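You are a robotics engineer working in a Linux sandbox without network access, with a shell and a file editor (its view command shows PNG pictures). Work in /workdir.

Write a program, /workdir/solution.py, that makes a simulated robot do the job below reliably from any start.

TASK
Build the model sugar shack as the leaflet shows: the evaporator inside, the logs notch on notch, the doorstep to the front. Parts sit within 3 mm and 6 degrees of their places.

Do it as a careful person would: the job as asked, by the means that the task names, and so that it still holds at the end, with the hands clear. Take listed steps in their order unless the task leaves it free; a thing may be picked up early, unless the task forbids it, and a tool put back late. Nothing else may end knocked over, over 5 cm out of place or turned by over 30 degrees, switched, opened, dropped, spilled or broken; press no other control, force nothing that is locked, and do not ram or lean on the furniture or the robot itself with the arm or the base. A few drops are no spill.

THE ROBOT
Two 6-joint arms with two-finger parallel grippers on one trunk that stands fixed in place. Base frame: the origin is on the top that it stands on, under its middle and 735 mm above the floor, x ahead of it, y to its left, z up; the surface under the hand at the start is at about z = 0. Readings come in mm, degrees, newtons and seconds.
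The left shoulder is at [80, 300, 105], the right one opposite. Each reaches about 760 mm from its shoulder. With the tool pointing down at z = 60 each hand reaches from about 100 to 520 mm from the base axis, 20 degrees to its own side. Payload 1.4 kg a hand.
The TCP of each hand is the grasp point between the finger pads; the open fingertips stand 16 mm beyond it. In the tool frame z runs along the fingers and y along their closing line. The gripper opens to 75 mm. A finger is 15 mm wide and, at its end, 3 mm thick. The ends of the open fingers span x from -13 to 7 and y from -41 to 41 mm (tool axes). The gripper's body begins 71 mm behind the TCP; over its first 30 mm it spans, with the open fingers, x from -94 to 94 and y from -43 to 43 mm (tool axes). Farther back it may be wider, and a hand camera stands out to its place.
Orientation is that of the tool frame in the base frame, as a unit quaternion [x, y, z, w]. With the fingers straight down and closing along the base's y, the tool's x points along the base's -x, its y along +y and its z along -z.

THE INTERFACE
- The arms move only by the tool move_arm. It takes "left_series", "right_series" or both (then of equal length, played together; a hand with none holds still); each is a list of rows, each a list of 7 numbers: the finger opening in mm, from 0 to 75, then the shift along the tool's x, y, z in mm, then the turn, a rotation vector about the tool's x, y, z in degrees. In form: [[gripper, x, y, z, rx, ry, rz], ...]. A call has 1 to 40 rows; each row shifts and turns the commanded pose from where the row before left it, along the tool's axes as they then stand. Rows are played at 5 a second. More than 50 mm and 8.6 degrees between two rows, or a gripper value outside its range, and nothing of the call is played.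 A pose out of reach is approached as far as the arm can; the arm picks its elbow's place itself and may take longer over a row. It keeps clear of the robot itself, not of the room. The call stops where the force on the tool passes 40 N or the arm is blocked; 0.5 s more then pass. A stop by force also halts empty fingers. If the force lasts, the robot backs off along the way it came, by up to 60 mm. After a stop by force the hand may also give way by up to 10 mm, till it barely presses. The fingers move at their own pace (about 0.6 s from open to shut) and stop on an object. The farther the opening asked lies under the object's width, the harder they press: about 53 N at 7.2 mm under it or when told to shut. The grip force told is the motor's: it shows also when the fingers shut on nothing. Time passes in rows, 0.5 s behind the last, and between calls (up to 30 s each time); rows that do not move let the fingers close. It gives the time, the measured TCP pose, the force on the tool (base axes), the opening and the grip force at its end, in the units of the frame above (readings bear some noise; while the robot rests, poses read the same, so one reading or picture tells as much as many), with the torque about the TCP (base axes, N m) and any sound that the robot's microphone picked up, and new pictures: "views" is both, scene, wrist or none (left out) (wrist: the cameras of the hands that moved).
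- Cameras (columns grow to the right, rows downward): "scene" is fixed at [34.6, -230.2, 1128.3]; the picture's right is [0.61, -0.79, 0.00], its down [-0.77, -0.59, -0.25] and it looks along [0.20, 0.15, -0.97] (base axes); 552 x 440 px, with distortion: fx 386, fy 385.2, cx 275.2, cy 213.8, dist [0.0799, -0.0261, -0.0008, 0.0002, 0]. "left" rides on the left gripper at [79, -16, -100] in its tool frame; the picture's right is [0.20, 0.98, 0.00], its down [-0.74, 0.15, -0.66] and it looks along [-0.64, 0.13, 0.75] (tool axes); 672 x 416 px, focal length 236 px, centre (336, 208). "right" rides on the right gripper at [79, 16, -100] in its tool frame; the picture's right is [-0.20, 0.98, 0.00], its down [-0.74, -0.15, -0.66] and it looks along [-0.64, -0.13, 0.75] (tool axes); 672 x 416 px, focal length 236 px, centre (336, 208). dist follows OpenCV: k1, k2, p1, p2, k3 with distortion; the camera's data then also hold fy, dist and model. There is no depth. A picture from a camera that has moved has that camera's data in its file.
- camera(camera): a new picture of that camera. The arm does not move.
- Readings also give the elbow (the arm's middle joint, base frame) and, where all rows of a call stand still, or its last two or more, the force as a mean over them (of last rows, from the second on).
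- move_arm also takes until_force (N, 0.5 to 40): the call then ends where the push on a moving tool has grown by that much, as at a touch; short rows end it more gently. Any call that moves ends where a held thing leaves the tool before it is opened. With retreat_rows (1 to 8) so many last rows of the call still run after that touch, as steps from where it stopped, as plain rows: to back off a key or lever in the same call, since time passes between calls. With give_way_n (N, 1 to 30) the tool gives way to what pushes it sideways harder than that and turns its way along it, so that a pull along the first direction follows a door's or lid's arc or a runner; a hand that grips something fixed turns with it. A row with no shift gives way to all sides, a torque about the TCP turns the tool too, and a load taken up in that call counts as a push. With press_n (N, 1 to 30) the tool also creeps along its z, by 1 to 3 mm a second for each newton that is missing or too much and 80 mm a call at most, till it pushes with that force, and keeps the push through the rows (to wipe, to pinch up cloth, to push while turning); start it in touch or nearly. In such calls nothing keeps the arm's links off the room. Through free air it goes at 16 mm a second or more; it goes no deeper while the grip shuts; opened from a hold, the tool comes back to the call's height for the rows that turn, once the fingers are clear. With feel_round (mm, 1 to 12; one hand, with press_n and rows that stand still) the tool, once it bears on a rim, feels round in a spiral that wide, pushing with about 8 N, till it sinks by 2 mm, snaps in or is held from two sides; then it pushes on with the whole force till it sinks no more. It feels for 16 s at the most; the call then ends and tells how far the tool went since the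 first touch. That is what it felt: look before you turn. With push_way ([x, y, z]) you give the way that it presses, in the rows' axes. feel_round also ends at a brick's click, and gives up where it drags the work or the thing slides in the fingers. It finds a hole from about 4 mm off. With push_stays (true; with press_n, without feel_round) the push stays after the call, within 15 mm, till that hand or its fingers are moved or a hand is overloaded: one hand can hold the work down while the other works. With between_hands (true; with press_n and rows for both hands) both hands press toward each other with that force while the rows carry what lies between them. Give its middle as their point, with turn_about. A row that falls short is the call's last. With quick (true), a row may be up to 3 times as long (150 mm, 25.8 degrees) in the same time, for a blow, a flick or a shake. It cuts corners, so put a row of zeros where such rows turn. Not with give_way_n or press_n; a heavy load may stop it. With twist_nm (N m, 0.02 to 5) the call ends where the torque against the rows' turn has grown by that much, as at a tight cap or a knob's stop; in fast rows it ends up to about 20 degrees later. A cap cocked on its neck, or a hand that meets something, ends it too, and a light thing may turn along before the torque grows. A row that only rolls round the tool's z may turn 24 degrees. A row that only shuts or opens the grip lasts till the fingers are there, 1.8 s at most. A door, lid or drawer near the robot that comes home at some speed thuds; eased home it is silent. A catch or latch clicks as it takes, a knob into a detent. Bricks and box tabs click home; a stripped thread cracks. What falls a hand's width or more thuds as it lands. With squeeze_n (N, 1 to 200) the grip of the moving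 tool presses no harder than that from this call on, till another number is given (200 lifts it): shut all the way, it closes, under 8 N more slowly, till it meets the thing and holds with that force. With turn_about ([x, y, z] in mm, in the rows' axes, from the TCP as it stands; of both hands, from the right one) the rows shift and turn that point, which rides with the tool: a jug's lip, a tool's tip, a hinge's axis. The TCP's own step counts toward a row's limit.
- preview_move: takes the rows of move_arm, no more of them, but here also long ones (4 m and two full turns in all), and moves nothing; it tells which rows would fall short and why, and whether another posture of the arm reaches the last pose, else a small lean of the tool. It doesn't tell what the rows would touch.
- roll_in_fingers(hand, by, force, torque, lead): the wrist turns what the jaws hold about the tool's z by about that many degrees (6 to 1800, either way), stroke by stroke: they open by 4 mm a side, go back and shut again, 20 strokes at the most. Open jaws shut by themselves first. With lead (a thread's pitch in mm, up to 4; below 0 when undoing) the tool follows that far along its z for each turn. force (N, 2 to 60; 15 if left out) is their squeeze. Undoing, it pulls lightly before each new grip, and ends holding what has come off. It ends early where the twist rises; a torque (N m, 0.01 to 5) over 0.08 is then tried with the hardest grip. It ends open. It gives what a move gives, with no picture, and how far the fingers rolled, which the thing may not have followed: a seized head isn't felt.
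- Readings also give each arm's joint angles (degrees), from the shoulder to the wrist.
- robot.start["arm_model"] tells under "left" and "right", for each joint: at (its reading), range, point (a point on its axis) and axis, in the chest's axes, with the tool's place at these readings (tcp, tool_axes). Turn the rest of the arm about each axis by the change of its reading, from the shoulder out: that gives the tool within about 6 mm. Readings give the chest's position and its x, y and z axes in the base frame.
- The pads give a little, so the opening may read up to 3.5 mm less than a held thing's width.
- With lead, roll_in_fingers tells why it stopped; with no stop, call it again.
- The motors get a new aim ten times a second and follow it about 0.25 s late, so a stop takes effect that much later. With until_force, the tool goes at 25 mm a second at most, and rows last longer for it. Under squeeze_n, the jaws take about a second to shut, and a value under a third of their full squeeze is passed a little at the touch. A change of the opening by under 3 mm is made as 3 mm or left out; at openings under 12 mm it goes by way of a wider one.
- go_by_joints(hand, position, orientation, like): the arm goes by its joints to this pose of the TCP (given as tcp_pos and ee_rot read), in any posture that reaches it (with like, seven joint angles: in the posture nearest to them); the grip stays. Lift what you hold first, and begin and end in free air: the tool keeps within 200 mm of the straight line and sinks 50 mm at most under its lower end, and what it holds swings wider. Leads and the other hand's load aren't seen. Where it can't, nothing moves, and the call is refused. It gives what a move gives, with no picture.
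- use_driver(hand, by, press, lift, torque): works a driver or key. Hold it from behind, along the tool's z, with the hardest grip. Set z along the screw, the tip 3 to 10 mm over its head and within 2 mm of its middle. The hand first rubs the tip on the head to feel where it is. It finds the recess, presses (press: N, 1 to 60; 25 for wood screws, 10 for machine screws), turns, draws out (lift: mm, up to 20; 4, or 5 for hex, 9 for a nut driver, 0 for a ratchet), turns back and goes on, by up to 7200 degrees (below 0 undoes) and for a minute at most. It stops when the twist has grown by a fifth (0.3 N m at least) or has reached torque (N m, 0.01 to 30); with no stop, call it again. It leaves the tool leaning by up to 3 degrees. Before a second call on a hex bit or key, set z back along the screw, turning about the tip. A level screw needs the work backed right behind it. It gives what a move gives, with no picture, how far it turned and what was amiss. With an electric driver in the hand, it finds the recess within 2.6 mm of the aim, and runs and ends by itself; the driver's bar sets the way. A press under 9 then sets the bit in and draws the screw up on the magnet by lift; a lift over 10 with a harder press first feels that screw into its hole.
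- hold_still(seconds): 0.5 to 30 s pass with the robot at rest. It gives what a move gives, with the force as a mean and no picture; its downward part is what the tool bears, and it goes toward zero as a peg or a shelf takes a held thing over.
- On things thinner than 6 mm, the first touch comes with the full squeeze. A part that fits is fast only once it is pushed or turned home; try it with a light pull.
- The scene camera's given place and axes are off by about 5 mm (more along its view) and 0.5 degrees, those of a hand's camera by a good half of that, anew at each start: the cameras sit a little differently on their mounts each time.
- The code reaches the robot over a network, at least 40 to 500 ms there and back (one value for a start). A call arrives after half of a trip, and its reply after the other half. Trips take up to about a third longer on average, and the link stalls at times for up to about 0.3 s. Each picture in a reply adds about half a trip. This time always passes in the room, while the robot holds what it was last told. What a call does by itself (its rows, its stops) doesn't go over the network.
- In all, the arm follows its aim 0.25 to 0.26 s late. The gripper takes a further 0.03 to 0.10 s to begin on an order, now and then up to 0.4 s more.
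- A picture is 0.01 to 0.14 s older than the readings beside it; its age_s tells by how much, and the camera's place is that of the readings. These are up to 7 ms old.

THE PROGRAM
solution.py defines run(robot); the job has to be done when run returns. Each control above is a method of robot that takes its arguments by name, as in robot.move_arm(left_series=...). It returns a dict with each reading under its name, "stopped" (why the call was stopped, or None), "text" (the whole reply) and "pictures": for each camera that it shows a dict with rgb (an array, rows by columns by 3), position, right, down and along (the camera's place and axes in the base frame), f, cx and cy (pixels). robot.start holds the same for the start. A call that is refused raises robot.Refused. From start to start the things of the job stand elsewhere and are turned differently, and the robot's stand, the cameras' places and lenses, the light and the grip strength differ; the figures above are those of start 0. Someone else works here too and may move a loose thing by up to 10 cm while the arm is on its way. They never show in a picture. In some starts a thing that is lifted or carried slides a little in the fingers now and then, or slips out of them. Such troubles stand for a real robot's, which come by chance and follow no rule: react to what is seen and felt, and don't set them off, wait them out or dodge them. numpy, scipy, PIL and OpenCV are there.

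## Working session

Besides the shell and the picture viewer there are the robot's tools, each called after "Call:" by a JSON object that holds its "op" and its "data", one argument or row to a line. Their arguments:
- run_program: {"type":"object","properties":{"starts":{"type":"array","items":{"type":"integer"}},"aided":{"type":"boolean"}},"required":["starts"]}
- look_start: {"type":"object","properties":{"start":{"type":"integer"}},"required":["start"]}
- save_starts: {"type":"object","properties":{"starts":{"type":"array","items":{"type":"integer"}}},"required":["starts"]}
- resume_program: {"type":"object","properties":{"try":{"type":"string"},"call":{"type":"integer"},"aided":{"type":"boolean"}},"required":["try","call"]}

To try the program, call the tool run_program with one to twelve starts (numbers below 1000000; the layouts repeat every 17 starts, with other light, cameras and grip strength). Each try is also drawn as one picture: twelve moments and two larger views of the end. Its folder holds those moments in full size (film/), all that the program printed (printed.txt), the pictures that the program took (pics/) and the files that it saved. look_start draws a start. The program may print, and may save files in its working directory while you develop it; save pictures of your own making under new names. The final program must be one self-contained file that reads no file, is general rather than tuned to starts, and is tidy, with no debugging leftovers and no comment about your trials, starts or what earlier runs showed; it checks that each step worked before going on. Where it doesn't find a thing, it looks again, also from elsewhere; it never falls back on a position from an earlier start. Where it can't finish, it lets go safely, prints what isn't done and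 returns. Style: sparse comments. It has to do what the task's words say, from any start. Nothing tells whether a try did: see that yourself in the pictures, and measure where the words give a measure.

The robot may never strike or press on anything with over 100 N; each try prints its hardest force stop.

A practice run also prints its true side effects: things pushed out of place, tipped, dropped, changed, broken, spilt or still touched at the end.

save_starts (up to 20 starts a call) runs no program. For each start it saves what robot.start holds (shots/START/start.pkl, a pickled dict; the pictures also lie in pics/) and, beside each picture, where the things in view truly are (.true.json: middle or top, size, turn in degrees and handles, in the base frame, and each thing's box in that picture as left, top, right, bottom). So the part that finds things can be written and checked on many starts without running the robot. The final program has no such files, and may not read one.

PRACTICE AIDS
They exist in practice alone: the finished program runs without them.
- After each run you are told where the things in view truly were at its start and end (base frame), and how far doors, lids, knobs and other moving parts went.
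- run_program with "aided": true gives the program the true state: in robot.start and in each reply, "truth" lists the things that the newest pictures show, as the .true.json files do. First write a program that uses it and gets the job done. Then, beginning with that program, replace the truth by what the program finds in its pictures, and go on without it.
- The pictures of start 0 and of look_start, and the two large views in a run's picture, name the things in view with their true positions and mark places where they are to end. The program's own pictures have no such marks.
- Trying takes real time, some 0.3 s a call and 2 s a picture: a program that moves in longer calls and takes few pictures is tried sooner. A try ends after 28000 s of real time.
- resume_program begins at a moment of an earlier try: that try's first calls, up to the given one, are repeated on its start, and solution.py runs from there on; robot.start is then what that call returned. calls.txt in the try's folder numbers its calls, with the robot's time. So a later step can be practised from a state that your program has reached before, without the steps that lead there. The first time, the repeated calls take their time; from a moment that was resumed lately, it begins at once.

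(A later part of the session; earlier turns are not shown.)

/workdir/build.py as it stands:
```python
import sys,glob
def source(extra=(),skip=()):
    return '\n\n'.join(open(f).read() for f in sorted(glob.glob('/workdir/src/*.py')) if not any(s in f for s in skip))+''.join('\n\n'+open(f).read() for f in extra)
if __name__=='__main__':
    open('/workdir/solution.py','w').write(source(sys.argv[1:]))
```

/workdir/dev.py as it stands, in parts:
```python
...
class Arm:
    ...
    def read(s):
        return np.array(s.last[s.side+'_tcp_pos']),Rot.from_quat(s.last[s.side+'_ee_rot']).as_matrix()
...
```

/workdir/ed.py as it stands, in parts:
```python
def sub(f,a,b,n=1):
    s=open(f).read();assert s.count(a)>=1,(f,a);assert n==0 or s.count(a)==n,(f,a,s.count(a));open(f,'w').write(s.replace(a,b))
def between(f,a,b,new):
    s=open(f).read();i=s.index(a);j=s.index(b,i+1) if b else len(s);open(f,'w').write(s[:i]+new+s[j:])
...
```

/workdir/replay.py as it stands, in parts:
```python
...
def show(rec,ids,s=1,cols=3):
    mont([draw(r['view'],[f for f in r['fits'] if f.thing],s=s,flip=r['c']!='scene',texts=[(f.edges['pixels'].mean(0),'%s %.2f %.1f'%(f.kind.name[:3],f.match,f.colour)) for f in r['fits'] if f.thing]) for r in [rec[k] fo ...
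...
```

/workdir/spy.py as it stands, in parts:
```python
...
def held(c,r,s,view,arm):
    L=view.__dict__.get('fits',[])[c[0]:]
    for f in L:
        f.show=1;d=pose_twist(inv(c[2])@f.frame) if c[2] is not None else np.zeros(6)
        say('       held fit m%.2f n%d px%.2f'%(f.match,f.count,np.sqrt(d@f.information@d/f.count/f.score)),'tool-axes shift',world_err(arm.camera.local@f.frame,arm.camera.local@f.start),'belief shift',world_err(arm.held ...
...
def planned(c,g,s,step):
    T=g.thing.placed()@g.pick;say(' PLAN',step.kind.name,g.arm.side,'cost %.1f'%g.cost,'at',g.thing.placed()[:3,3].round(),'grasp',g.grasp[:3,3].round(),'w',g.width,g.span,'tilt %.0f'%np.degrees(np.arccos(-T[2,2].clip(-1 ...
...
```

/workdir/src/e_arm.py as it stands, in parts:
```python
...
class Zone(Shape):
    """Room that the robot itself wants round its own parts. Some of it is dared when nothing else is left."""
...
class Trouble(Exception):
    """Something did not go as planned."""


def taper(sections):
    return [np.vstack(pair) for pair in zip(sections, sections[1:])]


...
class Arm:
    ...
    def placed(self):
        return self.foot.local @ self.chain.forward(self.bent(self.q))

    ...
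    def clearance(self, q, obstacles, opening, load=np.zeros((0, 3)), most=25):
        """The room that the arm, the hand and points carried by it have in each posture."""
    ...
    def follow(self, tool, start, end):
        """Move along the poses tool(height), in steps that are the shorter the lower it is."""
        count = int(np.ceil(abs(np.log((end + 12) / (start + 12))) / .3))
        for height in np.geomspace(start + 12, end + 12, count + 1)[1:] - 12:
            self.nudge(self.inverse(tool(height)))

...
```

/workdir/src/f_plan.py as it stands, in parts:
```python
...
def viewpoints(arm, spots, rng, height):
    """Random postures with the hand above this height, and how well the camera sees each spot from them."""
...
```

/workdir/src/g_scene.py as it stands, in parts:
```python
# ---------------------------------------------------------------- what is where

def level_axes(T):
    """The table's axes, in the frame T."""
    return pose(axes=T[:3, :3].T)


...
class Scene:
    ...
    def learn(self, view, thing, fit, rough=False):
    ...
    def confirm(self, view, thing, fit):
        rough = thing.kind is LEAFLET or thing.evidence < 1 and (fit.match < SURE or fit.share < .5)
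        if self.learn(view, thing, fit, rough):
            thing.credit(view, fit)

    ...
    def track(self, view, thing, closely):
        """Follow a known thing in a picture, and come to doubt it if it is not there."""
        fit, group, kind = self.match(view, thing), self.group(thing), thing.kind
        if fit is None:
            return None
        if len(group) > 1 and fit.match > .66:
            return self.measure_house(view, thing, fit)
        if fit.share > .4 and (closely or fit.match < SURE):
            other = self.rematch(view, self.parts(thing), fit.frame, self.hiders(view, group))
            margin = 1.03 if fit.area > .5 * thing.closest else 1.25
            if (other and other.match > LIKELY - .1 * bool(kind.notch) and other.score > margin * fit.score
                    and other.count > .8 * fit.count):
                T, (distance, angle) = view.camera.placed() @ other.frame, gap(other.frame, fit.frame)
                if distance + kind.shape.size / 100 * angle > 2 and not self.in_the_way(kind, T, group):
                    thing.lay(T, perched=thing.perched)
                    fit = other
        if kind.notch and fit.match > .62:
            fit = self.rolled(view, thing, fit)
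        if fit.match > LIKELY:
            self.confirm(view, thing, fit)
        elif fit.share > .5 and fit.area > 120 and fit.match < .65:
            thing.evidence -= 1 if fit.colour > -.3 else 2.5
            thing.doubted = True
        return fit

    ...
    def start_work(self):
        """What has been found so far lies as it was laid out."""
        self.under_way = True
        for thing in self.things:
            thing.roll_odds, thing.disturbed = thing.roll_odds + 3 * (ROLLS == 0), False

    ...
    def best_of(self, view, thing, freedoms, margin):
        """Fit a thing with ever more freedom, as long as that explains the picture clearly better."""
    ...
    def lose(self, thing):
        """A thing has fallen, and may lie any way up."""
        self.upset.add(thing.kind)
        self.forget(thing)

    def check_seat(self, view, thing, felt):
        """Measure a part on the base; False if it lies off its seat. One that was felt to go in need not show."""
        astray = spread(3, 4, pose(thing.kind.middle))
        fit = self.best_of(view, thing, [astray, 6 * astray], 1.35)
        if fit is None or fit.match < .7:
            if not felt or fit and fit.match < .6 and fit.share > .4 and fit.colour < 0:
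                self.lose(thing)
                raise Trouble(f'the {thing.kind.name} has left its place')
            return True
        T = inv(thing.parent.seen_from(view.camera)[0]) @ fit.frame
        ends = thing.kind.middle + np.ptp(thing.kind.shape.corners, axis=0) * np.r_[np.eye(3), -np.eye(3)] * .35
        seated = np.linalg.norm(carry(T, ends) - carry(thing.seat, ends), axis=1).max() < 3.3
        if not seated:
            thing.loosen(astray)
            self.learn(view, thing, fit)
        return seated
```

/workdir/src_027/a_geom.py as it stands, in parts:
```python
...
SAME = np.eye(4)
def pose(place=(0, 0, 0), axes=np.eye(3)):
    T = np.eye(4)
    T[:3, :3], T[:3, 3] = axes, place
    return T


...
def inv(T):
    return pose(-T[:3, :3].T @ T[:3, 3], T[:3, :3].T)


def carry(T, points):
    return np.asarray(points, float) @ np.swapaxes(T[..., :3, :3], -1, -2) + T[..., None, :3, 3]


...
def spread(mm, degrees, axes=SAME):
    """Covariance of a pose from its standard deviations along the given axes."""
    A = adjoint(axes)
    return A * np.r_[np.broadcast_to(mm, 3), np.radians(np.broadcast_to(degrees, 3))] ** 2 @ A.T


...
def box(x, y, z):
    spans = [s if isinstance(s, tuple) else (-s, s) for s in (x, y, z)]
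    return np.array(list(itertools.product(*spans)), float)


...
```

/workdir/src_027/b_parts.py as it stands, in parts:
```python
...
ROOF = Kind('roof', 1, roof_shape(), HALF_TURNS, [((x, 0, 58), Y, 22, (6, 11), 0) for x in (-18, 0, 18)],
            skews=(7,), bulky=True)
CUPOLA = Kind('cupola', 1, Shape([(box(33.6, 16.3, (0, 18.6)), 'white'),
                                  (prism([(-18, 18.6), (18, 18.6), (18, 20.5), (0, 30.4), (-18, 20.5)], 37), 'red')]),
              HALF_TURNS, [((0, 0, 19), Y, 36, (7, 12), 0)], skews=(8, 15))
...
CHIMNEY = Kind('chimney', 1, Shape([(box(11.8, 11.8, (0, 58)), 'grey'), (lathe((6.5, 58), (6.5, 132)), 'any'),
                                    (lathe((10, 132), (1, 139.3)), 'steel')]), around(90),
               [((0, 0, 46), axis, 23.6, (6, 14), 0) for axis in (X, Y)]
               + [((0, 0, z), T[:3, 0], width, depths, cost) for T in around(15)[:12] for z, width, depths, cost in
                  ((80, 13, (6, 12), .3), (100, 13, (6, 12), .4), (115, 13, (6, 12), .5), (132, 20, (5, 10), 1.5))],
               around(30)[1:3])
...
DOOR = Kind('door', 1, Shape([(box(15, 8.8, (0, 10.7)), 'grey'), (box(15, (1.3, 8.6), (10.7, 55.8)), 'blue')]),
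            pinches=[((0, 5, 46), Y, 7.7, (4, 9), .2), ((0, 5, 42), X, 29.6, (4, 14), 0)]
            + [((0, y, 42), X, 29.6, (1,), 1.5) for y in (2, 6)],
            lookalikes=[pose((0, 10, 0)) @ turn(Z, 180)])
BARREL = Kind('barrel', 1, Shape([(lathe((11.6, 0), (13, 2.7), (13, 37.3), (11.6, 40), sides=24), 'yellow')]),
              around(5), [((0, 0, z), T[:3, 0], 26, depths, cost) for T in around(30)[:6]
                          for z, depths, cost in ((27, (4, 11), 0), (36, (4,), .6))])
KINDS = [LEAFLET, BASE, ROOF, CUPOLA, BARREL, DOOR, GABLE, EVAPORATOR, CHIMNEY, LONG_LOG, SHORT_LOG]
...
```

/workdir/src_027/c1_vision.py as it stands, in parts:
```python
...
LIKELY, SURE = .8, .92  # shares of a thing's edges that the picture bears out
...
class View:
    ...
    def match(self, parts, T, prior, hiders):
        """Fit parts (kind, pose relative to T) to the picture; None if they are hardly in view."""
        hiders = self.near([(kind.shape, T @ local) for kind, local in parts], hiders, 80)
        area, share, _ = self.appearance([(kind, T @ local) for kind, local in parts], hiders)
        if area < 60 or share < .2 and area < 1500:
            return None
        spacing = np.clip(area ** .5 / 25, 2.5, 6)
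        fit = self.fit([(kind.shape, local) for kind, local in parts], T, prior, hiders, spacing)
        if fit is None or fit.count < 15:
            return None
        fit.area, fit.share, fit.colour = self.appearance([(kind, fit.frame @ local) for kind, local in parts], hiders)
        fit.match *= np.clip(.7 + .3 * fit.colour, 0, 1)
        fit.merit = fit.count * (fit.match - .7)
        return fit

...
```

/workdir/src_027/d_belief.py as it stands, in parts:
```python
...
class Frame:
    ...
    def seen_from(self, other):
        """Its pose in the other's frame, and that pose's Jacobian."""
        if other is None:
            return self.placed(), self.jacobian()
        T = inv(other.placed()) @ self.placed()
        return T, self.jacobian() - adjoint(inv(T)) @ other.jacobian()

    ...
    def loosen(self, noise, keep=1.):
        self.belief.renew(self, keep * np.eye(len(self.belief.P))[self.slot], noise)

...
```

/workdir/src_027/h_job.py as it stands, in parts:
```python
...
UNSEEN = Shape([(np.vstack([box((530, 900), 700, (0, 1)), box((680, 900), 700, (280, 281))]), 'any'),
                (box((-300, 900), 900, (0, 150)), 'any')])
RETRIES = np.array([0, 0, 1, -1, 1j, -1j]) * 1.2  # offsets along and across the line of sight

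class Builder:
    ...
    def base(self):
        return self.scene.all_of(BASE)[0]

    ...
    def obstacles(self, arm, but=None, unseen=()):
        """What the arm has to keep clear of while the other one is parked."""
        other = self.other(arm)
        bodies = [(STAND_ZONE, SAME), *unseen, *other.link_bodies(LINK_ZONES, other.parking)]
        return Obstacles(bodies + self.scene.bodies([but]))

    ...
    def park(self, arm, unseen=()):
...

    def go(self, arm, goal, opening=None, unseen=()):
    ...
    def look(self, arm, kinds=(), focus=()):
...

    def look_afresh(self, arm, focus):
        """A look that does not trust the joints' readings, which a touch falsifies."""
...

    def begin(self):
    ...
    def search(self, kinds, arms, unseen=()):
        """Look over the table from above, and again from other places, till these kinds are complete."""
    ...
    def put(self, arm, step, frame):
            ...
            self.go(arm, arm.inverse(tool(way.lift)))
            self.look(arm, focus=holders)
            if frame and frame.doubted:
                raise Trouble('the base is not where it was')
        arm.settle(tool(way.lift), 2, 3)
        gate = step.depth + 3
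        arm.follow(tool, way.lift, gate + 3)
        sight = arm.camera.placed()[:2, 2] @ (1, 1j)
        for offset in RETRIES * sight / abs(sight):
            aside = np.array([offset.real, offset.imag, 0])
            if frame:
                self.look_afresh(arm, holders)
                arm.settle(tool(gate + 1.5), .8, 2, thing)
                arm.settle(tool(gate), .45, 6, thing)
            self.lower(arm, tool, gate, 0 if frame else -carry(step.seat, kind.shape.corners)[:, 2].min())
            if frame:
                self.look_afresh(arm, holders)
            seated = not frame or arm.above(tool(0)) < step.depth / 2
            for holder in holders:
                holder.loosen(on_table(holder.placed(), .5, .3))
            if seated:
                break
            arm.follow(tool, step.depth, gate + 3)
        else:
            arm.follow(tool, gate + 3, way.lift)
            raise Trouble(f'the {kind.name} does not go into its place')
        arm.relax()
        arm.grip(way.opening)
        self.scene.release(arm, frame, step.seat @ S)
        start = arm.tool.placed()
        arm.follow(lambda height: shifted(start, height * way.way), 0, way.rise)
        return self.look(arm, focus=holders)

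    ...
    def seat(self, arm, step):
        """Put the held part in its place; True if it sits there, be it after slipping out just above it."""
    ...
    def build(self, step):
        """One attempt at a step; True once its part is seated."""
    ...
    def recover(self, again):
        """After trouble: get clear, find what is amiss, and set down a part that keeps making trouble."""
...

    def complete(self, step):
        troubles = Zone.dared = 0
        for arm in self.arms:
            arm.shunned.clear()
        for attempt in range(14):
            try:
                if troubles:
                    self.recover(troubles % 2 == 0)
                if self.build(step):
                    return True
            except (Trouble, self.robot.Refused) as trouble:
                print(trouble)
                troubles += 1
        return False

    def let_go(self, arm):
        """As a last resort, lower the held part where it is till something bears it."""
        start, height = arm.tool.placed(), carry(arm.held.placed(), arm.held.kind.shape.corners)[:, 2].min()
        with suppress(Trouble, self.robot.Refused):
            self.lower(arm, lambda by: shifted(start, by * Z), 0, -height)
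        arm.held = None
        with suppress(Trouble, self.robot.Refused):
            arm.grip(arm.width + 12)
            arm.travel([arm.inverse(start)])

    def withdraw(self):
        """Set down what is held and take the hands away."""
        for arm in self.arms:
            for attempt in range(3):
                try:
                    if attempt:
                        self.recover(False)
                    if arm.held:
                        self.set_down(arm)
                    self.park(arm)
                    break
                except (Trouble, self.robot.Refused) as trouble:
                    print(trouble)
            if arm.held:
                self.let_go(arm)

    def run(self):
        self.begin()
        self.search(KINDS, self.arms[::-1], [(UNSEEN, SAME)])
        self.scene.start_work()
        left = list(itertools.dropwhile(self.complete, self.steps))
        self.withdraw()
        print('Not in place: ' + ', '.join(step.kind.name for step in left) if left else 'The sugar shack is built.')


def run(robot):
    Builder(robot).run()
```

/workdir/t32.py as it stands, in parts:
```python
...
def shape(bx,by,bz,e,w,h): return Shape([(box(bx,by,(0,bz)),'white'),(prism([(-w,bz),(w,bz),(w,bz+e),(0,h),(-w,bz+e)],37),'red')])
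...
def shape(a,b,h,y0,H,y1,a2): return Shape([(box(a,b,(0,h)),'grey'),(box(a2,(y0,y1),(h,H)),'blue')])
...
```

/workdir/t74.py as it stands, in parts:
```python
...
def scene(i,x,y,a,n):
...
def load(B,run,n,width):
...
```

```bash
cd /workdir; python3 - <<'E'
import pickle,numpy as np
R=pickle.load(open('/tmp/t80.pkl','rb'))
W={(r[0],r[1]):r[3] for r in R}
for run in sorted({k[0] for k in W}):
    w=np.array([v for k,v in W.items() if k[0]==run]);print(run,len(w),np.sort(w)[:6].round(2),[k[1] for k,v in W.items() if k[0]==run and v<.72][:12])
print('loose good and off')
for r in R:
    if r[10]>.8 and np.linalg.norm(r[13:16])>3 and r[11]>1.35*r[9] and r[12]>60: print(r[0],r[1],'part',r[2],'whole %.2f share %.2f area %.0f n %.0f m %.2f col %.2f s %.2f | loose m %.2f s %.2f n %.0f d %.1f %.1f %.1f'%r[3:16],r[16])
E
grep -c "base shift" runs/025_start*/trace.txt | head -3; python3 - <<'E'
import glob,re
for f in sorted(glob.glob('/workdir/runs/02[35]_start*/trace.txt')):
    L=open(f).read().split('\n');put=False;bad=[];step=None
    for i,l in enumerate(L):
        if l.startswith('STEP'): put=False;step=l.split()[1]
        if l.startswith(' PLAN'): seat='spot None' in l
        if l.startswith(' PUT'): put=seat
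        if put and l.startswith('  look') and not any('base shift' in x for x in L[i+1:i+4]): bad.append((step,l.split()[1]))
    print(f.split('/')[-2],bad)
E
```

```text
025_start18 99 [0.78 0.78 0.8  0.8  0.82 0.82] []
025_start19 93 [0.78 0.79 0.8  0.83 0.83 0.83] []
025_start21 84 [0.77 0.79 0.81 0.81 0.81 0.82] []
025_start22 99 [0.75 0.77 0.79 0.8  0.8  0.82] []
025_start23 88 [0.75 0.77 0.77 0.77 0.77 0.78] []
025_start24 102 [0.76 0.8  0.81 0.82 0.82 0.82] []
027_start103 82 [0.4  0.4  0.41 0.42 0.42 0.42] [99, 100, 101, 102, 103, 104, 105, 106, 107, 108, 109, 110]
027_start109 100 [0.52 0.54 0.54 0.55 0.6  0.62] [144, 145, 146, 147, 150, 151, 152, 156, 157, 158]
loose good and off
027_start103 99 part 1 whole 0.70 share 0.83 area 2967 n 157 m 0.65 col 1.75 s 0.24 | loose m 0.93 s 0.33 n 177 d 6.3 9.0 -7.7 True
027_start103 101 part 10 whole 0.43 share 0.55 area 6202 n 97 m 0.40 col 0.78 s 0.14 | loose m 0.88 s 0.38 n 70 d 7.5 0.3 2.5 True
027_start103 102 part 10 whole 0.42 share 0.56 area 6282 n 96 m 0.34 col 0.77 s 0.13 | loose m 0.85 s 0.38 n 72 d 7.1 1.5 2.5 True
027_start109 80 part 5 whole 0.82 share 0.16 area 1684 n 40 m 0.41 col 0.09 s 0.21 | loose m 1.00 s 0.35 n 61 d 0.6 4.6 0.3 True
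027_start109 144 part 16 whole 0.55 share 0.12 area 34994 n 181 m 0.60 col 1.94 s 0.25 | loose m 0.93 s 0.50 n 152 d -5.7 1.2 0.1 True
027_start109 145 part 16 whole 0.54 share 0.14 area 41011 n 191 m 0.61 col 1.94 s 0.25 | loose m 0.98 s 0.50 n 162 d -5.3 0.7 0.1 True
027_start109 146 part 16 whole 0.52 share 0.11 area 42883 n 187 m 0.61 col 1.97 s 0.23 | loose m 0.98 s 0.52 n 150 d -6.1 1.3 0.3 True
027_start109 147 part 16 whole 0.54 share 0.27 area 25064 n 166 m 0.67 col 1.78 s 0.29 | loose m 0.90 s 0.48 n 146 d -5.5 0.7 -0.2 False
027_start109 150 part 16 whole 0.62 share 0.50 area 26531 n 146 m 0.70 col 1.84 s 0.31 | loose m 0.86 s 0.44 n 142 d -7.9 1.0 -0.3 True
027_start109 150 part 17 whole 0.62 share 0.68 area 14499 n 157 m 0.69 col 1.69 s 0.17 | loose m 0.90 s 0.32 n 133 d -7.5 0.0 0.5 True
027_start109 151 part 16 whole 0.68 share 0.63 area 13487 n 125 m 0.49 col 1.87 s 0.23 | loose m 0.98 s 0.59 n 129 d -7.1 1.9 0.6 False
027_start109 152 part 16 whole 0.60 share 0.49 area 26876 n 147 m 0.69 col 1.84 s 0.31 | loose m 0.82 s 0.43 n 143 d -7.8 1.3 -0.4 True
027_start109 152 part 17 whole 0.60 share 0.68 area 14892 n 159 m 0.61 col 1.65 s 0.16 | loose m 0.95 s 0.32 n 133 d -7.4 0.3 0.3 True
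027_start109 153 part 16 whole 0.75 share 0.71 area 14883 n 142 m 0.60 col 1.92 s 0.36 | loose m 0.97 s 0.61 n 150 d -7.6 1.0 -0.7 False
027_start109 158 part 16 whole 0.67 share 0.30 area 25843 n 96 m 0.57 col 1.45 s 0.19 | loose m 0.88 s 0.40 n 87 d -7.4 1.3 0.3 True
025_start21 72 part 1 whole 0.81 share 0.93 area 2861 n 154 m 0.75 col 1.74 s 0.26 | loose m 0.97 s 0.37 n 117 d 0.1 6.8 -2.7 True
025_start23 82 part 4 whole 0.88 share 0.33 area 2531 n 81 m 0.73 col 2.00 s 0.18 | loose m 0.90 s 0.25 n 87 d 0.2 4.9 -0.9 True
runs/025_start18/trace.txt:121
runs/025_start19/trace.txt:115
runs/025_start21/trace.txt:97
023_start0 []
023_start10 []
023_start11 [('16', '#127')]
023_start12 [('16', '#119'), ('16', '#121'), ('16', '#123'), ('16', '#124'), ('16', '#125')]
023_start14 [('4', '#324'), ('4', '#326'), ('4', '#327'), ('10', '#439'), ('10', '#440'), ('10', '#441'), ('10', '#442'), ('10', '#443'), ('10', '#444'), ('10', '#445'), ('10', '#446'), ('10', '#447'), ('10', '#448'), ('10', '#449'), ('10', '#450'), ('10', '#451'), ('10', '#455'), ('10', '#457'), ('10', '#460'), ('10', '#461'), ('10', '#462'), ('10', '#463'), ('10', '#464'), ('10', '#465'), ('10', '#466'), ('10', '#467'), ('10', '#468'), ('10', '#469'), ('10', '#470'), ('10', '#471'), ('10', '#472'), ('10', '#473'), ('10', '#474'), ('10', '#479'), ('10', '#482'), ('10', '#483'), ('10', '#484'), ('10', '#525'), ('10', '#527'), ('10', '#529'), ('10', '#530'), ('10', '#534'), ('10', '#536'), ('10', '#538'), ('10', '#539'), ('10', '#546'), ('10', '#548'), ('10', '#550'), ('10', '#551'), ('11', '#561'), ('11', '#564'), ('11', '#571'), ('11', '#572'), ('11', '#577'), ('11', '#579'), ('11', '#584'), ('11', '#585'), ('11', '#586'), ('11', '#587'), ('11', '#588'), ('11', '#592'), ('11', '#593')]
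023_start15 []
023_start16 []
023_start3 []
023_start4 []
023_start5 []
023_start6 [('0', '#21')]
023_start8 []
025_start18 []
025_start19 []
025_start21 []
025_start22 []
025_start23 [('0', '#17')]
025_start24 []
025_start25 []
025_start26 [('18', '#151'), ('18', '#152')]
025_start29 []
025_start30 []
025_start31 []
025_start32 [('16', '#135'), ('16', '#136'), ('16', '#137'), ('16', '#138'), ('16', '#139'), ('16', '#140'), ('16', '#141')]
```

```bash
cd /workdir; python3 - <<'E'
from ed import *
sub(V,"""        fit.match *= np.clip(.7 + .3 * fit.colour, 0, 1)
""","""        fit.outline, fit.match = fit.match, fit.match * np.clip(.7 + .3 * fit.colour, 0, 1)
""")
sub(G,"""        if fit.match > LIKELY:
            self.confirm(view, thing, fit)
        elif fit.share > .5 and fit.area > 120 and fit.match < .65:
""","""        broken = len(group) > 1 and fit.count > 150 and fit.match < .5
        if fit.match > LIKELY:
            self.confirm(view, thing, fit)
        elif broken or fit.share > .5 and fit.area > 120 and fit.match < .65:
""")
between(G,"    def check_seat(self, view, thing, felt):",None,'''    def off_seat(self, view, thing):
        """How far a part on the base lies off its seat: inf if it is gone, None if the picture does not tell."""
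        astray = spread(3, 4, pose(thing.kind.middle))
        fit = self.best_of(view, thing, [astray, 6 * astray], 1.35)
        if fit is None or fit.match < .7:
            return np.inf if fit and fit.outline < .7 and fit.share > .4 and fit.colour < 0 else None
        T = inv(thing.parent.seen_from(view.camera)[0]) @ fit.frame
        ends = thing.kind.middle + np.ptp(thing.kind.shape.corners, axis=0) * np.r_[np.eye(3), -np.eye(3)] * .35
        distance = np.linalg.norm(carry(T, ends) - carry(thing.seat, ends), axis=1).max()
        if distance > SEATED:
            thing.loosen(astray)
            self.learn(view, thing, fit)
        return distance

    def check_seat(self, view, thing, felt):
        """Whether a part lies in its seat. One that was felt to go in need not show."""
        distance = self.off_seat(view, thing)
        if distance == np.inf or distance is None and not felt:
            self.lose(thing)
            raise Trouble(f'the {thing.kind.name} has left its place')
        return distance is None or distance < SEATED
''')
sub(G,"""# ---------------------------------------------------------------- what is where

""","""# ---------------------------------------------------------------- what is where

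SEATED = 3.3  # mm that any end of a part may seem to lie off its seat


""")
sub(A,'''    """Something did not go as planned."""
''','''    """Something did not go as planned."""


class Misfit(Trouble):
    """A part does not go into its place as it is held."""
''')
sub(H,"RETRIES = np.array([0, 0, 1, -1, 1j, -1j]) * 1.2","RETRIES = np.array([0, 0, 1, -1, 1j, -1j, 2, -2]) * 1.2")
sub(H,"""        for offset in RETRIES * sight / abs(sight):
            aside = np.array([offset.real, offset.imag, 0])
            if frame:
                self.look_afresh(arm, holders)
""","""        for offset in RETRIES * sight / abs(sight):
            aside = np.array([offset.real, offset.imag, 0])
            if frame:
                self.look_afresh(arm, holders)
                if frame.doubted:
                    arm.follow(tool, gate + 3, way.lift)
                    raise Trouble('the base does not look as it should')
""")
sub(H,"raise Trouble(f'the {kind.name} does not go into its place')","raise Misfit(f'the {kind.name} does not go into its place')")
between(H,"    def complete(self, step):","    def let_go(",'''    def complete(self, step):
        troubles = Zone.dared = misfit = 0
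        for arm in self.arms:
            arm.shunned.clear()
        for attempt in range(14):
            try:
                if troubles:
                    self.recover(misfit or troubles % 2 == 0)
                if self.build(step):
                    return True
            except Exception as trouble:
                print(trouble)
                troubles, misfit = troubles + 1, isinstance(trouble, Misfit)
        return False

    def review(self, steps):
        """Look the house over with each hand; returns the steps whose parts, of those outside, have been moved."""
        readings = {step: [] for step in steps if step.kind in (DOOR, ROOF, CUPOLA, BARREL, CHIMNEY)}
        for arm in self.arms:
            postures, sights = viewpoints(arm, carry(self.base.placed(), box(100, 60, (20, 120))), self.rng, 150)
            clear = np.flatnonzero(arm.clearance(postures, self.obstacles(arm), 75, most=40) > 35)
            with suppress(Trouble):
                self.go(arm, postures[clear[sights[clear].min(1).argmax()]], 75)
                view = self.look(arm)
                for step, distances in readings.items():
                    distances.append(self.scene.off_seat(view, step.thing))
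        return [step for step, distances in readings.items() if min(filter(None, distances), default=0) > SEATED]

''')
sub(H,"""                    self.park(arm)
                    break
                except (Trouble, self.robot.Refused) as trouble:
""","""                    self.park(arm)
                    break
                except Exception as trouble:
""")
between(H,"    def run(self):","def run(robot)",'''    def run(self):
        left = self.steps
        try:
            self.begin()
            self.search(KINDS, self.arms[::-1], [(UNSEEN, SAME)])
            self.scene.start_work()
            left = list(itertools.dropwhile(self.complete, self.steps))
            self.withdraw()
            left = self.review([step for step in self.steps if step not in left]) + left
        except Exception as trouble:
            print(trouble)
        self.withdraw()
        print('Not in place: ' + ', '.join(step.kind.name for step in left) if left else 'The sugar shack is built.')


''')
E
sed -n '/def let_go/,$p' src/h_job.py
```

```text
    def let_go(self, arm):
        """As a last resort, lower the held part where it is till something bears it."""
        start, height = arm.tool.placed(), carry(arm.held.placed(), arm.held.kind.shape.corners)[:, 2].min()
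        with suppress(Trouble, self.robot.Refused):
            self.lower(arm, lambda by: shifted(start, by * Z), 0, -height)
        arm.held = None
        with suppress(Trouble, self.robot.Refused):
            arm.grip(arm.width + 12)
            arm.travel([arm.inverse(start)])

    def withdraw(self):
        """Set down what is held and take the hands away."""
        for arm in self.arms:
            for attempt in range(3):
                try:
                    if attempt:
                        self.recover(False)
                    if arm.held:
                        self.set_down(arm)
                    self.park(arm)
                    break
                except Exception as trouble:
                    print(trouble)
            if arm.held:
                self.let_go(arm)

    def run(self):
        left = self.steps
        try:
            self.begin()
            self.search(KINDS, self.arms[::-1], [(UNSEEN, SAME)])
            self.scene.start_work()
            left = list(itertools.dropwhile(self.complete, self.steps))
            self.withdraw()
            left = self.review([step for step in self.steps if step not in left]) + left
        except Exception as trouble:
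            print(trouble)
        self.withdraw()
        print('Not in place: ' + ', '.join(step.kind.name for step in left) if left else 'The sugar shack is built.')


def run(robot):
    Builder(robot).run()
```

```bash
cd /workdir && cat cfg.py && python3 build.py && wc solution.py && awk 'length>120' solution.py | wc -l && cat mocktest.py | head -80
```

```text
STEPS=0
  2216  13849 114353 solution.py
0
import os,sys;os.environ['OMP_NUM_THREADS']='1';os.environ['OPENBLAS_NUM_THREADS']='1'
import mock,lib,pickle,numpy as np,cv2
from multiprocessing import Pool
def f(i):
    g={};exec(compile(open('/workdir/solution.py').read(),'/workdir/solution.py','exec'),g)
    R=mock.Mock(i);L=pickle.load(open(f'/workdir/shots/{i}/things.pkl','rb'));os.makedirs(f'/tmp/mock{i}',exist_ok=True);os.chdir(f'/tmp/mock{i}')
    Scene=g['Scene'];rgb=np.zeros((8,8,3))
    def observe(s,picture,camera,kinds=(),focus=()):
        if not s.things:
            for k in g['KINDS']:
                for n,T,e in sorted([l for l in L if l[0]==k.name],key=lambda l:-l[2])[:k.count] or [(0,lib.pose((560,-110,0))@lib.turn(lib.Z,-90),0)]:
                    t=g['Thing'](s.belief,k);t.lay(T,1,1);t.evidence=5;s.things.append(t)
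        v=g['Fit'](rgb=rgb,camera=camera)
        for t in s.things: t.seen_in=v
        return v
    Scene.observe=observe;Scene.calibrate=lambda *a:None;Scene.follow_held=lambda *a:None;Scene.check_seat=lambda *a:True;Scene.match=lambda *a:None
    take=g['Builder'].take
    def t(s,gr,*a): R.block=gr.width-1;return take(s,gr,*a)
    g['Builder'].take=t
    exec(open('/workdir/spy.py').read().replace("exec(open('/workdir/cfg.py').read(),cfg)","0"),g);g['spy_run'](R);os.chdir('/workdir')
    T=open(f'/tmp/mock{i}/trace.txt').read().split('\n')
    print(i,[l for l in T if 'TROUBLE' in l or 'END' in l],[l.split()[1] for l in T if 'PLAN' in l and 'spot None' not in l],'max plan cpu',max(float(l.split()[-1]) for l in T if 'PLAN' in l),flush=True)
if __name__=='__main__':
    with Pool(2) as p: p.map(f,[int(a) for a in sys.argv[1:]] or range(17),1)
```

```bash
cd /workdir && cat src/h_job.py
```

```text
# ---------------------------------------------------------------- the job

SPOTS = np.array([(x, y, 15) for x in range(0, 701, 30) for y in range(-690, 691, 30)
                  if 60 < np.hypot(x - 60, abs(y) - 300) < 660], float)
UNSEEN = Shape([(np.vstack([box((530, 900), 700, (0, 1)), box((680, 900), 700, (280, 281))]), 'any'),
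                (box((-300, 900), 900, (0, 150)), 'any')])
RETRIES = np.array([0, 0, 1, -1, 1j, -1j, 2, -2]) * 1.2  # offsets along and across the line of sight


class Builder:
    def __init__(self, robot):
        self.robot, self.scene, self.steps = robot, Scene(robot), leaflet_steps()
        self.arms, self.rng = self.scene.arms, self.scene.rng
        self.hints, self.tried = [np.array([300, 0, 0])], None

    @property
    def base(self):
        return self.scene.all_of(BASE)[0]

    def other(self, arm):
        return self.arms[self.arms[0] is arm]

    def obstacles(self, arm, but=None, unseen=()):
        """What the arm has to keep clear of while the other one is parked."""
        other = self.other(arm)
        bodies = [(STAND_ZONE, SAME), *unseen, *other.link_bodies(LINK_ZONES, other.parking)]
        return Obstacles(bodies + self.scene.bodies([but]))

    def move(self, arm, goal, unseen=()):
        other = self.other(arm)
        bodies = [(STAND_ZONE, SAME), *unseen, *other.link_bodies(LINK_ZONES), *other.hand_bodies()]
        path = find_path(arm, goal, Obstacles(bodies + self.scene.bodies([arm.held])), self.rng)
        if path is None:
            raise Trouble(f'the {arm.side} arm finds no free way')
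        arm.travel(path)

    def park(self, arm, unseen=()):
        if not arm.parked():
            self.move(arm, arm.parking, unseen)

    def go(self, arm, goal, opening=None, unseen=()):
        self.park(self.other(arm), unseen)
        opening = arm.opening if arm.held or opening is None else opening
        if opening < arm.opening:
            arm.grip(opening)
        self.move(arm, goal, unseen)
        if opening > arm.opening:
            arm.grip(opening)

    def look(self, arm, kinds=(), focus=()):
        view = self.scene.observe(arm.picture(), arm.camera, kinds, focus)
        if arm.held:
            self.scene.follow_held(view, arm)
        return view

    def look_afresh(self, arm, focus):
        """A look that does not trust the joints' readings, which a touch falsifies."""
        arm.tool.loosen(spread((.4, .4, 1.3), .15, level_axes(arm.tool.placed())))
        self.look(arm, focus=focus)

    def begin(self):
        pictures = self.robot.start['pictures']
        for arm in self.arms:
            self.scene.calibrate(arm, pictures[arm.side])
        self.scene.observe(pictures['scene'], self.scene.overhead, [LEAFLET])
        for arm in self.arms:
            self.scene.observe(pictures[arm.side], arm.camera, KINDS)
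            arm.travel([arm.q - (0, 20, 0, 0, 0, 0)])

    def search(self, kinds, arms, unseen=()):
        """Look over the table from above, and again from other places, till these kinds are complete."""
        for attempt in range(4):
            need = np.ones(len(SPOTS))
            for arm in arms:
                postures, sights = viewpoints(arm, SPOTS, self.rng, 180)
                clear = arm.clearance(postures, self.obstacles(arm, arm.held, unseen), 75) > 20
                for _ in range(12):
                    missing = set(kinds) & set(self.scene.missing())
                    if not missing and arm.pictures >= 4:
                        break
                    hints = self.hints + [thing.placed()[:3, 3] for kind in missing for thing in self.scene.loose(kind)
                                          if thing.evidence < 2 or thing.doubted]
                    near = np.exp(-(np.linalg.norm(SPOTS[:, None] - hints, axis=2).min(1) / 110) ** 2)
                    gains = clear * (np.minimum(sights, need) @ ((SPOTS[:, 1] * arm.sign > -100) + 8 * near))
                    best = (gains / (250 + np.linalg.norm(postures - arm.q, axis=1))).argmax()
                    if gains[best] < 22 and arm.pictures >= 4:
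                        break
                    clear[best] = False
                    try:
                        self.go(arm, postures[best], 75, unseen)
                    except Trouble:
                        continue
                    self.look(arm, missing)
                    need = np.maximum(need - sights[best], 0)
            missing = set(kinds) & set(self.scene.missing())
            if not missing:
                break
            if attempt:
                self.scene.upset |= missing
        self.scene.drop_surplus()

    def free_spots(self, thing, attitudes):
        """A pose for a thing on bare table between the arms, in each of these attitudes."""
        others, kind = Obstacles([(STAND_ZONE, SAME)] + self.scene.bodies([thing])), thing.kind
        for attitude in attitudes:
            for x, y, yaw in self.rng.uniform((120, -330, 0), (480, 330, 360), (20, 3)):
                T = pose((x, y, 0)) @ turn(Z, yaw) @ attitude
                if others.clearance(carry(T, kind.skin)[None], 0, 32, table=False)[0] > (31 if kind.notch else 21):
                    yield T
                    break

    def inspect(self, log):
        """Look at a log from its sides till it is clear how far it has rolled."""
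        notches = np.array([-1, 1]) * log.kind.notch
        for _ in range(4):
            if log not in self.scene.things or log.doubted or not log.roll_unsure():
                break
            level, chances, options = log.local @ turn(X, -roll_of(log.local)), log.roll_chances(), []
            for arm in self.arms:
                postures, sights = viewpoints(arm, carry(level, notches[:, None] * X), self.rng, 45)
                eyes, gains = (inv(level) @ arm.forward(postures) @ arm.camera.local)[:, :3, 3], 0
                for x, sight in zip(notches, sights.T):
                    outlines = notch_outline(eyes, x)
                    scatter = abs(outlines - (outlines @ chances)[:, None]) @ chances
                    gains += (sight > 0) * scatter / (.25 + np.linalg.norm(eyes - x * X, axis=1) / 500) ** 2
                best = np.argsort(-gains)[:40]
                best = best[arm.clearance(postures[best], self.obstacles(arm), 75) > 20][:3]
                options += [(gains[k] * (1 if arm.parked() else 2), arm, postures[k]) for k in best]
            for _, arm, posture in sorted(options, key=lambda option: -option[0]):
                with suppress(Trouble):
                    self.go(arm, posture, 75)
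                    self.look(arm)
                    break
        log.disturbed = False

    def plan(self, step):
        """A grip that brings a part to its place, or else to a spot on the table from where it is better taken."""
        kind, base, obstacles = step.kind, self.base.placed(), cache(self.obstacles)
        things = [thing for thing in self.scene.loose(kind) if not thing.doubted]
        things = [thing for thing in things if thing.perched] or things
        things = [step.thing] if step.thing in self.scene.things and not step.thing.doubted else things
        if not things:
            raise Trouble(f'no {kind.name} is to be found')

        def site(poses, thing, taking=False, away=0 * Z):
            return Site(self.arms, kind, [(T, thing) for T in poses], taking, obstacles, away)

        def detour(start, attitudes, onward, limit):
            """The best grip to a spot in one of the attitudes; onward(spot, limit) tells what the rest costs."""
            found = None
            for spot in self.free_spots(thing, attitudes):
                second = onward(spot, limit)
                first = second and best_grip(start, site(spot @ kind.symmetries, thing), 2 * (limit - second.cost), 100)
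                if first:
                    found, limit = first, second.cost + .5 * first.cost - .2
                    found.spot = spot
            return found

        def to_seat(spot, limit):
            return best_grip(site([spot], thing, True), seat, limit, 150)

        def stand_up(T, limit, count=3):
            leaning = [kind.leaning(T, share) for share in (.75, .5, .25)] * count
            return detour(site([T], thing, True), leaning, lambda spot, _: Fit(cost=10 * (1 - spot[2, 2])), limit)

        away, only = base[:3, :3] @ step.away, things[0] if len(things) == 1 else None
        seat = site(base @ step.seat @ kind.symmetries, only, away=away)
        start = Site(self.arms, kind, [(thing.placed(), thing) for thing in things], True, obstacles,
                     away * (things[0].parent is not None))
        best = best_grip(start, seat, np.inf, 2000)
        if best and best.cost < 2.2 + 3 * step.stopovers:
            return best
        thing = best.thing if best else things[self.rng.integers(len(things))]
        T, count, limit = thing.placed(), 25 if best else 60, best.cost - 1 if best else 12
        start, roll = start if only else site([T], thing, True), abs(roll_of(T)) - 35
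        if kind.notch and roll > 0:
            better = detour(start, [kind.rests[0] @ turn(X, roll)] * count, lambda *_: Fit(cost=roll / 20), limit)
        elif kind.notch or T[2, 2] > .5:
            better = detour(start, [kind.rests[0]] * count, to_seat, limit)
        else:
            better = stand_up(T, limit, 50) or detour(start, [kind.laid(pose(axes=T[:3, :3]))] * 30, stand_up, limit)
        if not better and not best:
            Zone.dared = min(Zone.dared + 4, 8)
            raise Trouble(f'no hand can bring the {kind.name} to its place')
        return better or best

    def take(self, grip, away):
        arm, thing, kind = grip.arm, grip.thing, grip.thing.kind

        def tool(height):
            return shifted(thing.placed() @ grip.pick, height * way.way)

        self.tried = arm, thing.placed() @ grip.pick
        for attempt in range(4):
            way = access(arm, kind, thing.placed(), grip.pick, grip.span + TAKING, self.obstacles(arm, thing), away)
            if not way.room or attempt == 3:
                raise Trouble(f'the {kind.name} does not lie as planned')
            if attempt and arm.miss(tool(way.rise)) < 15:
                break
            self.go(arm, arm.inverse(tool(way.rise)), way.opening)
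            view = self.look(arm, focus=[thing])
            if thing.seen_in is not view:
                thing.doubted = True
                raise Trouble(f'the {kind.name} is not where it was')
            if thing.parent is None and thing.roll_unsure():
                raise Trouble(f'the {kind.name} may have rolled')
        if abs(arm.opening - way.opening) > 2:
            arm.grip(way.opening)
        arm.settle(tool(way.rise), 2.5, 3)
        arm.follow(tool, way.rise, 2)
        arm.settle(tool(0), 1.3, 4)
        arm.grip(grip.width - 10)
        if not -4.5 < arm.width - grip.width < 2:
            arm.grip(way.opening)
            arm.follow(tool, 0, way.rise)
            thing.doubted = True
            raise Trouble(f'the fingers missed the {kind.name}')
        self.scene.hold(arm, thing, grip)
        start = arm.tool.placed()
        arm.follow(lambda height: shifted(start, way_in(height, away)), 0, way.lift)
        self.look(arm)

    def put(self, arm, step, frame):
        """Lower the held part into its seat on a frame (None for the table) and let it go."""
        thing, kind, holders = arm.held, arm.held.kind, list({holder.thing: 0 for holder in step.holders})
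        away, aside = frame.placed()[:3, :3] @ step.away if frame else step.away, 0 * Z

        def place(height):
            seat = blend(step.seat, step.target(), np.clip(height - step.depth + 4, 0, 2) / 2)
            return shifted((frame.placed() if frame else SAME) @ seat, way_in(height, away) + aside)

        def tool(height):
            return place(height) @ S @ inv(thing.local)

        for attempt in range(4):
            grasp, obstacles = inv(thing.local), self.obstacles(arm, thing)
            tools = place(0) @ kind.symmetries @ grasp
            costs = reach_costs(arm, tools) + attempt * abs(arm.chain.inverse(tools) - arm.q).max(1) / 200
            ways = [(access(arm, kind, place(0) @ S, grasp, arm.held_width + LEAVING, obstacles, away), S, cost)
                    for S, cost in zip(kind.symmetries, costs) if cost < np.inf]
            way, S, _ = min(ways, key=lambda way: way[0].cost + way[2], default=(None, None, None))
            if not way or not way.room or attempt == 3:
                raise Trouble(f'the {kind.name} cannot be put down as it is held')
            if attempt and arm.miss(tool(way.lift)) < 15:
                break
            self.tried = arm, tool(0)
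            self.go(arm, arm.inverse(tool(way.lift)))
            self.look(arm, focus=holders)
            if frame and frame.doubted:
                raise Trouble('the base is not where it was')
        arm.settle(tool(way.lift), 2, 3)
        gate = step.depth + 3
        arm.follow(tool, way.lift, gate + 3)
        sight = arm.camera.placed()[:2, 2] @ (1, 1j)
        for offset in RETRIES * sight / abs(sight):
            aside = np.array([offset.real, offset.imag, 0])
            if frame:
                self.look_afresh(arm, holders)
                if frame.doubted:
                    arm.follow(tool, gate + 3, way.lift)
                    raise Trouble('the base does not look as it should')
                arm.settle(tool(gate + 1.5), .8, 2, thing)
                arm.settle(tool(gate), .45, 6, thing)
            self.lower(arm, tool, gate, 0 if frame else -carry(step.seat, kind.shape.corners)[:, 2].min())
            if frame:
                self.look_afresh(arm, holders)
            seated = not frame or arm.above(tool(0)) < step.depth / 2
            for holder in holders:
                holder.loosen(on_table(holder.placed(), .5, .3))
            if seated:
                break
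            arm.follow(tool, step.depth, gate + 3)
        else:
            arm.follow(tool, gate + 3, way.lift)
            raise Misfit(f'the {kind.name} does not go into its place')
        arm.relax()
        arm.grip(way.opening)
        self.scene.release(arm, frame, step.seat @ S)
        start = arm.tool.placed()
        arm.follow(lambda height: shifted(start, height * way.way), 0, way.rise)
        return self.look(arm, focus=holders)

    def lower(self, arm, tool, start, end):
        """Let the held part down in short steps, till it is there or held up."""
        for goal in np.r_[np.arange(start - 2, end + .5, -2), end, end - .7]:
            for _ in range(2):
                arm.nudge(arm.inverse(tool(goal)))
                if arm.above(tool(0)) < goal + 2.8:
                    break
            else:
                break

    def set_down(self, arm):
        """Put what the hand holds on the table."""
        thing, kind, obstacles = arm.held, arm.held.kind, self.obstacles(arm, arm.held)
        grasp, openings = inv(thing.local), arm.held_width + LEAVING
        attitudes = [kind.rests[0]] * 120 + [kind.laid(pose(axes=thing.placed()[:3, :3]))] * 40
        spots = np.array([spot @ S for spot in self.free_spots(thing, attitudes) for S in kind.symmetries])
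        costs = reach_costs(arm, spots @ grasp) + np.linalg.norm((spots - thing.placed())[:, :3, 3], axis=1) / 400
        nearest = [k for k in np.argsort(costs)[:25] if costs[k] < np.inf]
        costs = [costs[k] + access(arm, kind, spots[k], grasp, openings, obstacles).cost for k in nearest]
        if min(costs, default=np.inf) == np.inf:
            raise Trouble(f'there is no room to set the {kind.name} down')
        self.put(arm, Step(kind, spots[nearest[np.argmin(costs)]]), None)

    def seat(self, arm, step):
        """Put the held part in its place; True if it sits there, be it after slipping out just above it."""
        thing = step.thing
        try:
            return self.scene.check_seat(self.put(arm, step, self.base), thing, True)
        except Trouble:
            now = thing.seen_from(self.base)[0]
            if not arm.has_dropped() or np.linalg.norm((now - step.seat)[:2, 3]) > 20:
                raise
        self.scene.release(arm, self.base, min(step.seat @ step.kind.symmetries, key=lambda T: gap(T, now)[1]))
        self.hints = [thing.placed()[:3, 3] * (1, 1, 0)]
        arm.rise(20)
        return self.scene.check_seat(self.look(arm), thing, False)

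    def build(self, step):
        """One attempt at a step; True once its part is seated."""
        arm, spot = next((arm for arm in self.arms if arm.held), None), None
        if arm is None:
            for thing in self.scene.loose(step.kind):
                self.inspect(thing)
            grip = self.plan(step)
            arm, spot = grip.arm, grip.spot
            self.take(grip, self.base.placed()[:3, :3] @ step.away * (grip.thing.parent is not None))
        step.thing = arm.held
        if spot is None:
            return self.seat(arm, step)
        self.put(arm, Step(step.kind, spot), None)
        step.stopovers += spot[2, 2] > .9999
        return False

    def recover(self, again):
        """After trouble: get clear, find what is amiss, and set down a part that keeps making trouble."""
        if self.tried:
            self.tried[0].shunned.append(self.tried[1])
            self.scene.disturb_around(self.tried[1][:3, 3])
        self.tried = None
        for arm in self.arms:
            if arm.has_dropped():
                thing, arm.held = arm.held, None
                self.hints = [thing.placed()[:3, 3] * (1, 1, 0)]
                self.scene.lose(thing)
            if arm.clearance(arm.q[None], self.obstacles(arm, arm.held), arm.width)[0] < 6:
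                arm.rise(25)
        missing = self.scene.missing()
        if missing:
            self.search(missing, sorted(self.arms, key=lambda arm: (bool(arm.held), arm.parked())))
        for arm in self.arms:
            if arm.held and again:
                self.set_down(arm)

    def complete(self, step):
        troubles = Zone.dared = misfit = 0
        for arm in self.arms:
            arm.shunned.clear()
        for attempt in range(14):
            try:
                if troubles:
                    self.recover(misfit or troubles % 2 == 0)
                if self.build(step):
                    return True
            except Exception as trouble:
                print(trouble)
                troubles, misfit = troubles + 1, isinstance(trouble, Misfit)
        return False

    def review(self, steps):
        """Look the house over with each hand; returns the steps whose parts, of those outside, have been moved."""
        readings = {step: [] for step in steps if step.kind in (DOOR, ROOF, CUPOLA, BARREL, CHIMNEY)}
        for arm in self.arms:
            postures, sights = viewpoints(arm, carry(self.base.placed(), box(100, 60, (20, 120))), self.rng, 150)
            clear = np.flatnonzero(arm.clearance(postures, self.obstacles(arm), 75, most=40) > 35)
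            with suppress(Trouble):
                self.go(arm, postures[clear[sights[clear].min(1).argmax()]], 75)
                view = self.look(arm)
                for step, distances in readings.items():
                    distances.append(self.scene.off_seat(view, step.thing))
        return [step for step, distances in readings.items() if min(filter(None, distances), default=0) > SEATED]

    def let_go(self, arm):
        """As a last resort, lower the held part where it is till something bears it."""
        start, height = arm.tool.placed(), carry(arm.held.placed(), arm.held.kind.shape.corners)[:, 2].min()
        with suppress(Trouble, self.robot.Refused):
            self.lower(arm, lambda by: shifted(start, by * Z), 0, -height)
        arm.held = None
        with suppress(Trouble, self.robot.Refused):
            arm.grip(arm.width + 12)
            arm.travel([arm.inverse(start)])

    def withdraw(self):
        """Set down what is held and take the hands away."""
        for arm in self.arms:
            for attempt in range(3):
                try:
                    if attempt:
                        self.recover(False)
                    if arm.held:
                        self.set_down(arm)
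                    self.park(arm)
                    break
                except Exception as trouble:
                    print(trouble)
            if arm.held:
                self.let_go(arm)

    def run(self):
        left = self.steps
        try:
            self.begin()
            self.search(KINDS, self.arms[::-1], [(UNSEEN, SAME)])
            self.scene.start_work()
            left = list(itertools.dropwhile(self.complete, self.steps))
            self.withdraw()
            left = self.review([step for step in self.steps if step not in left]) + left
        except Exception as trouble:
            print(trouble)
        self.withdraw()
        print('Not in place: ' + ', '.join(step.kind.name for step in left) if left else 'The sugar shack is built.')


def run(robot):
    Builder(robot).run()
```

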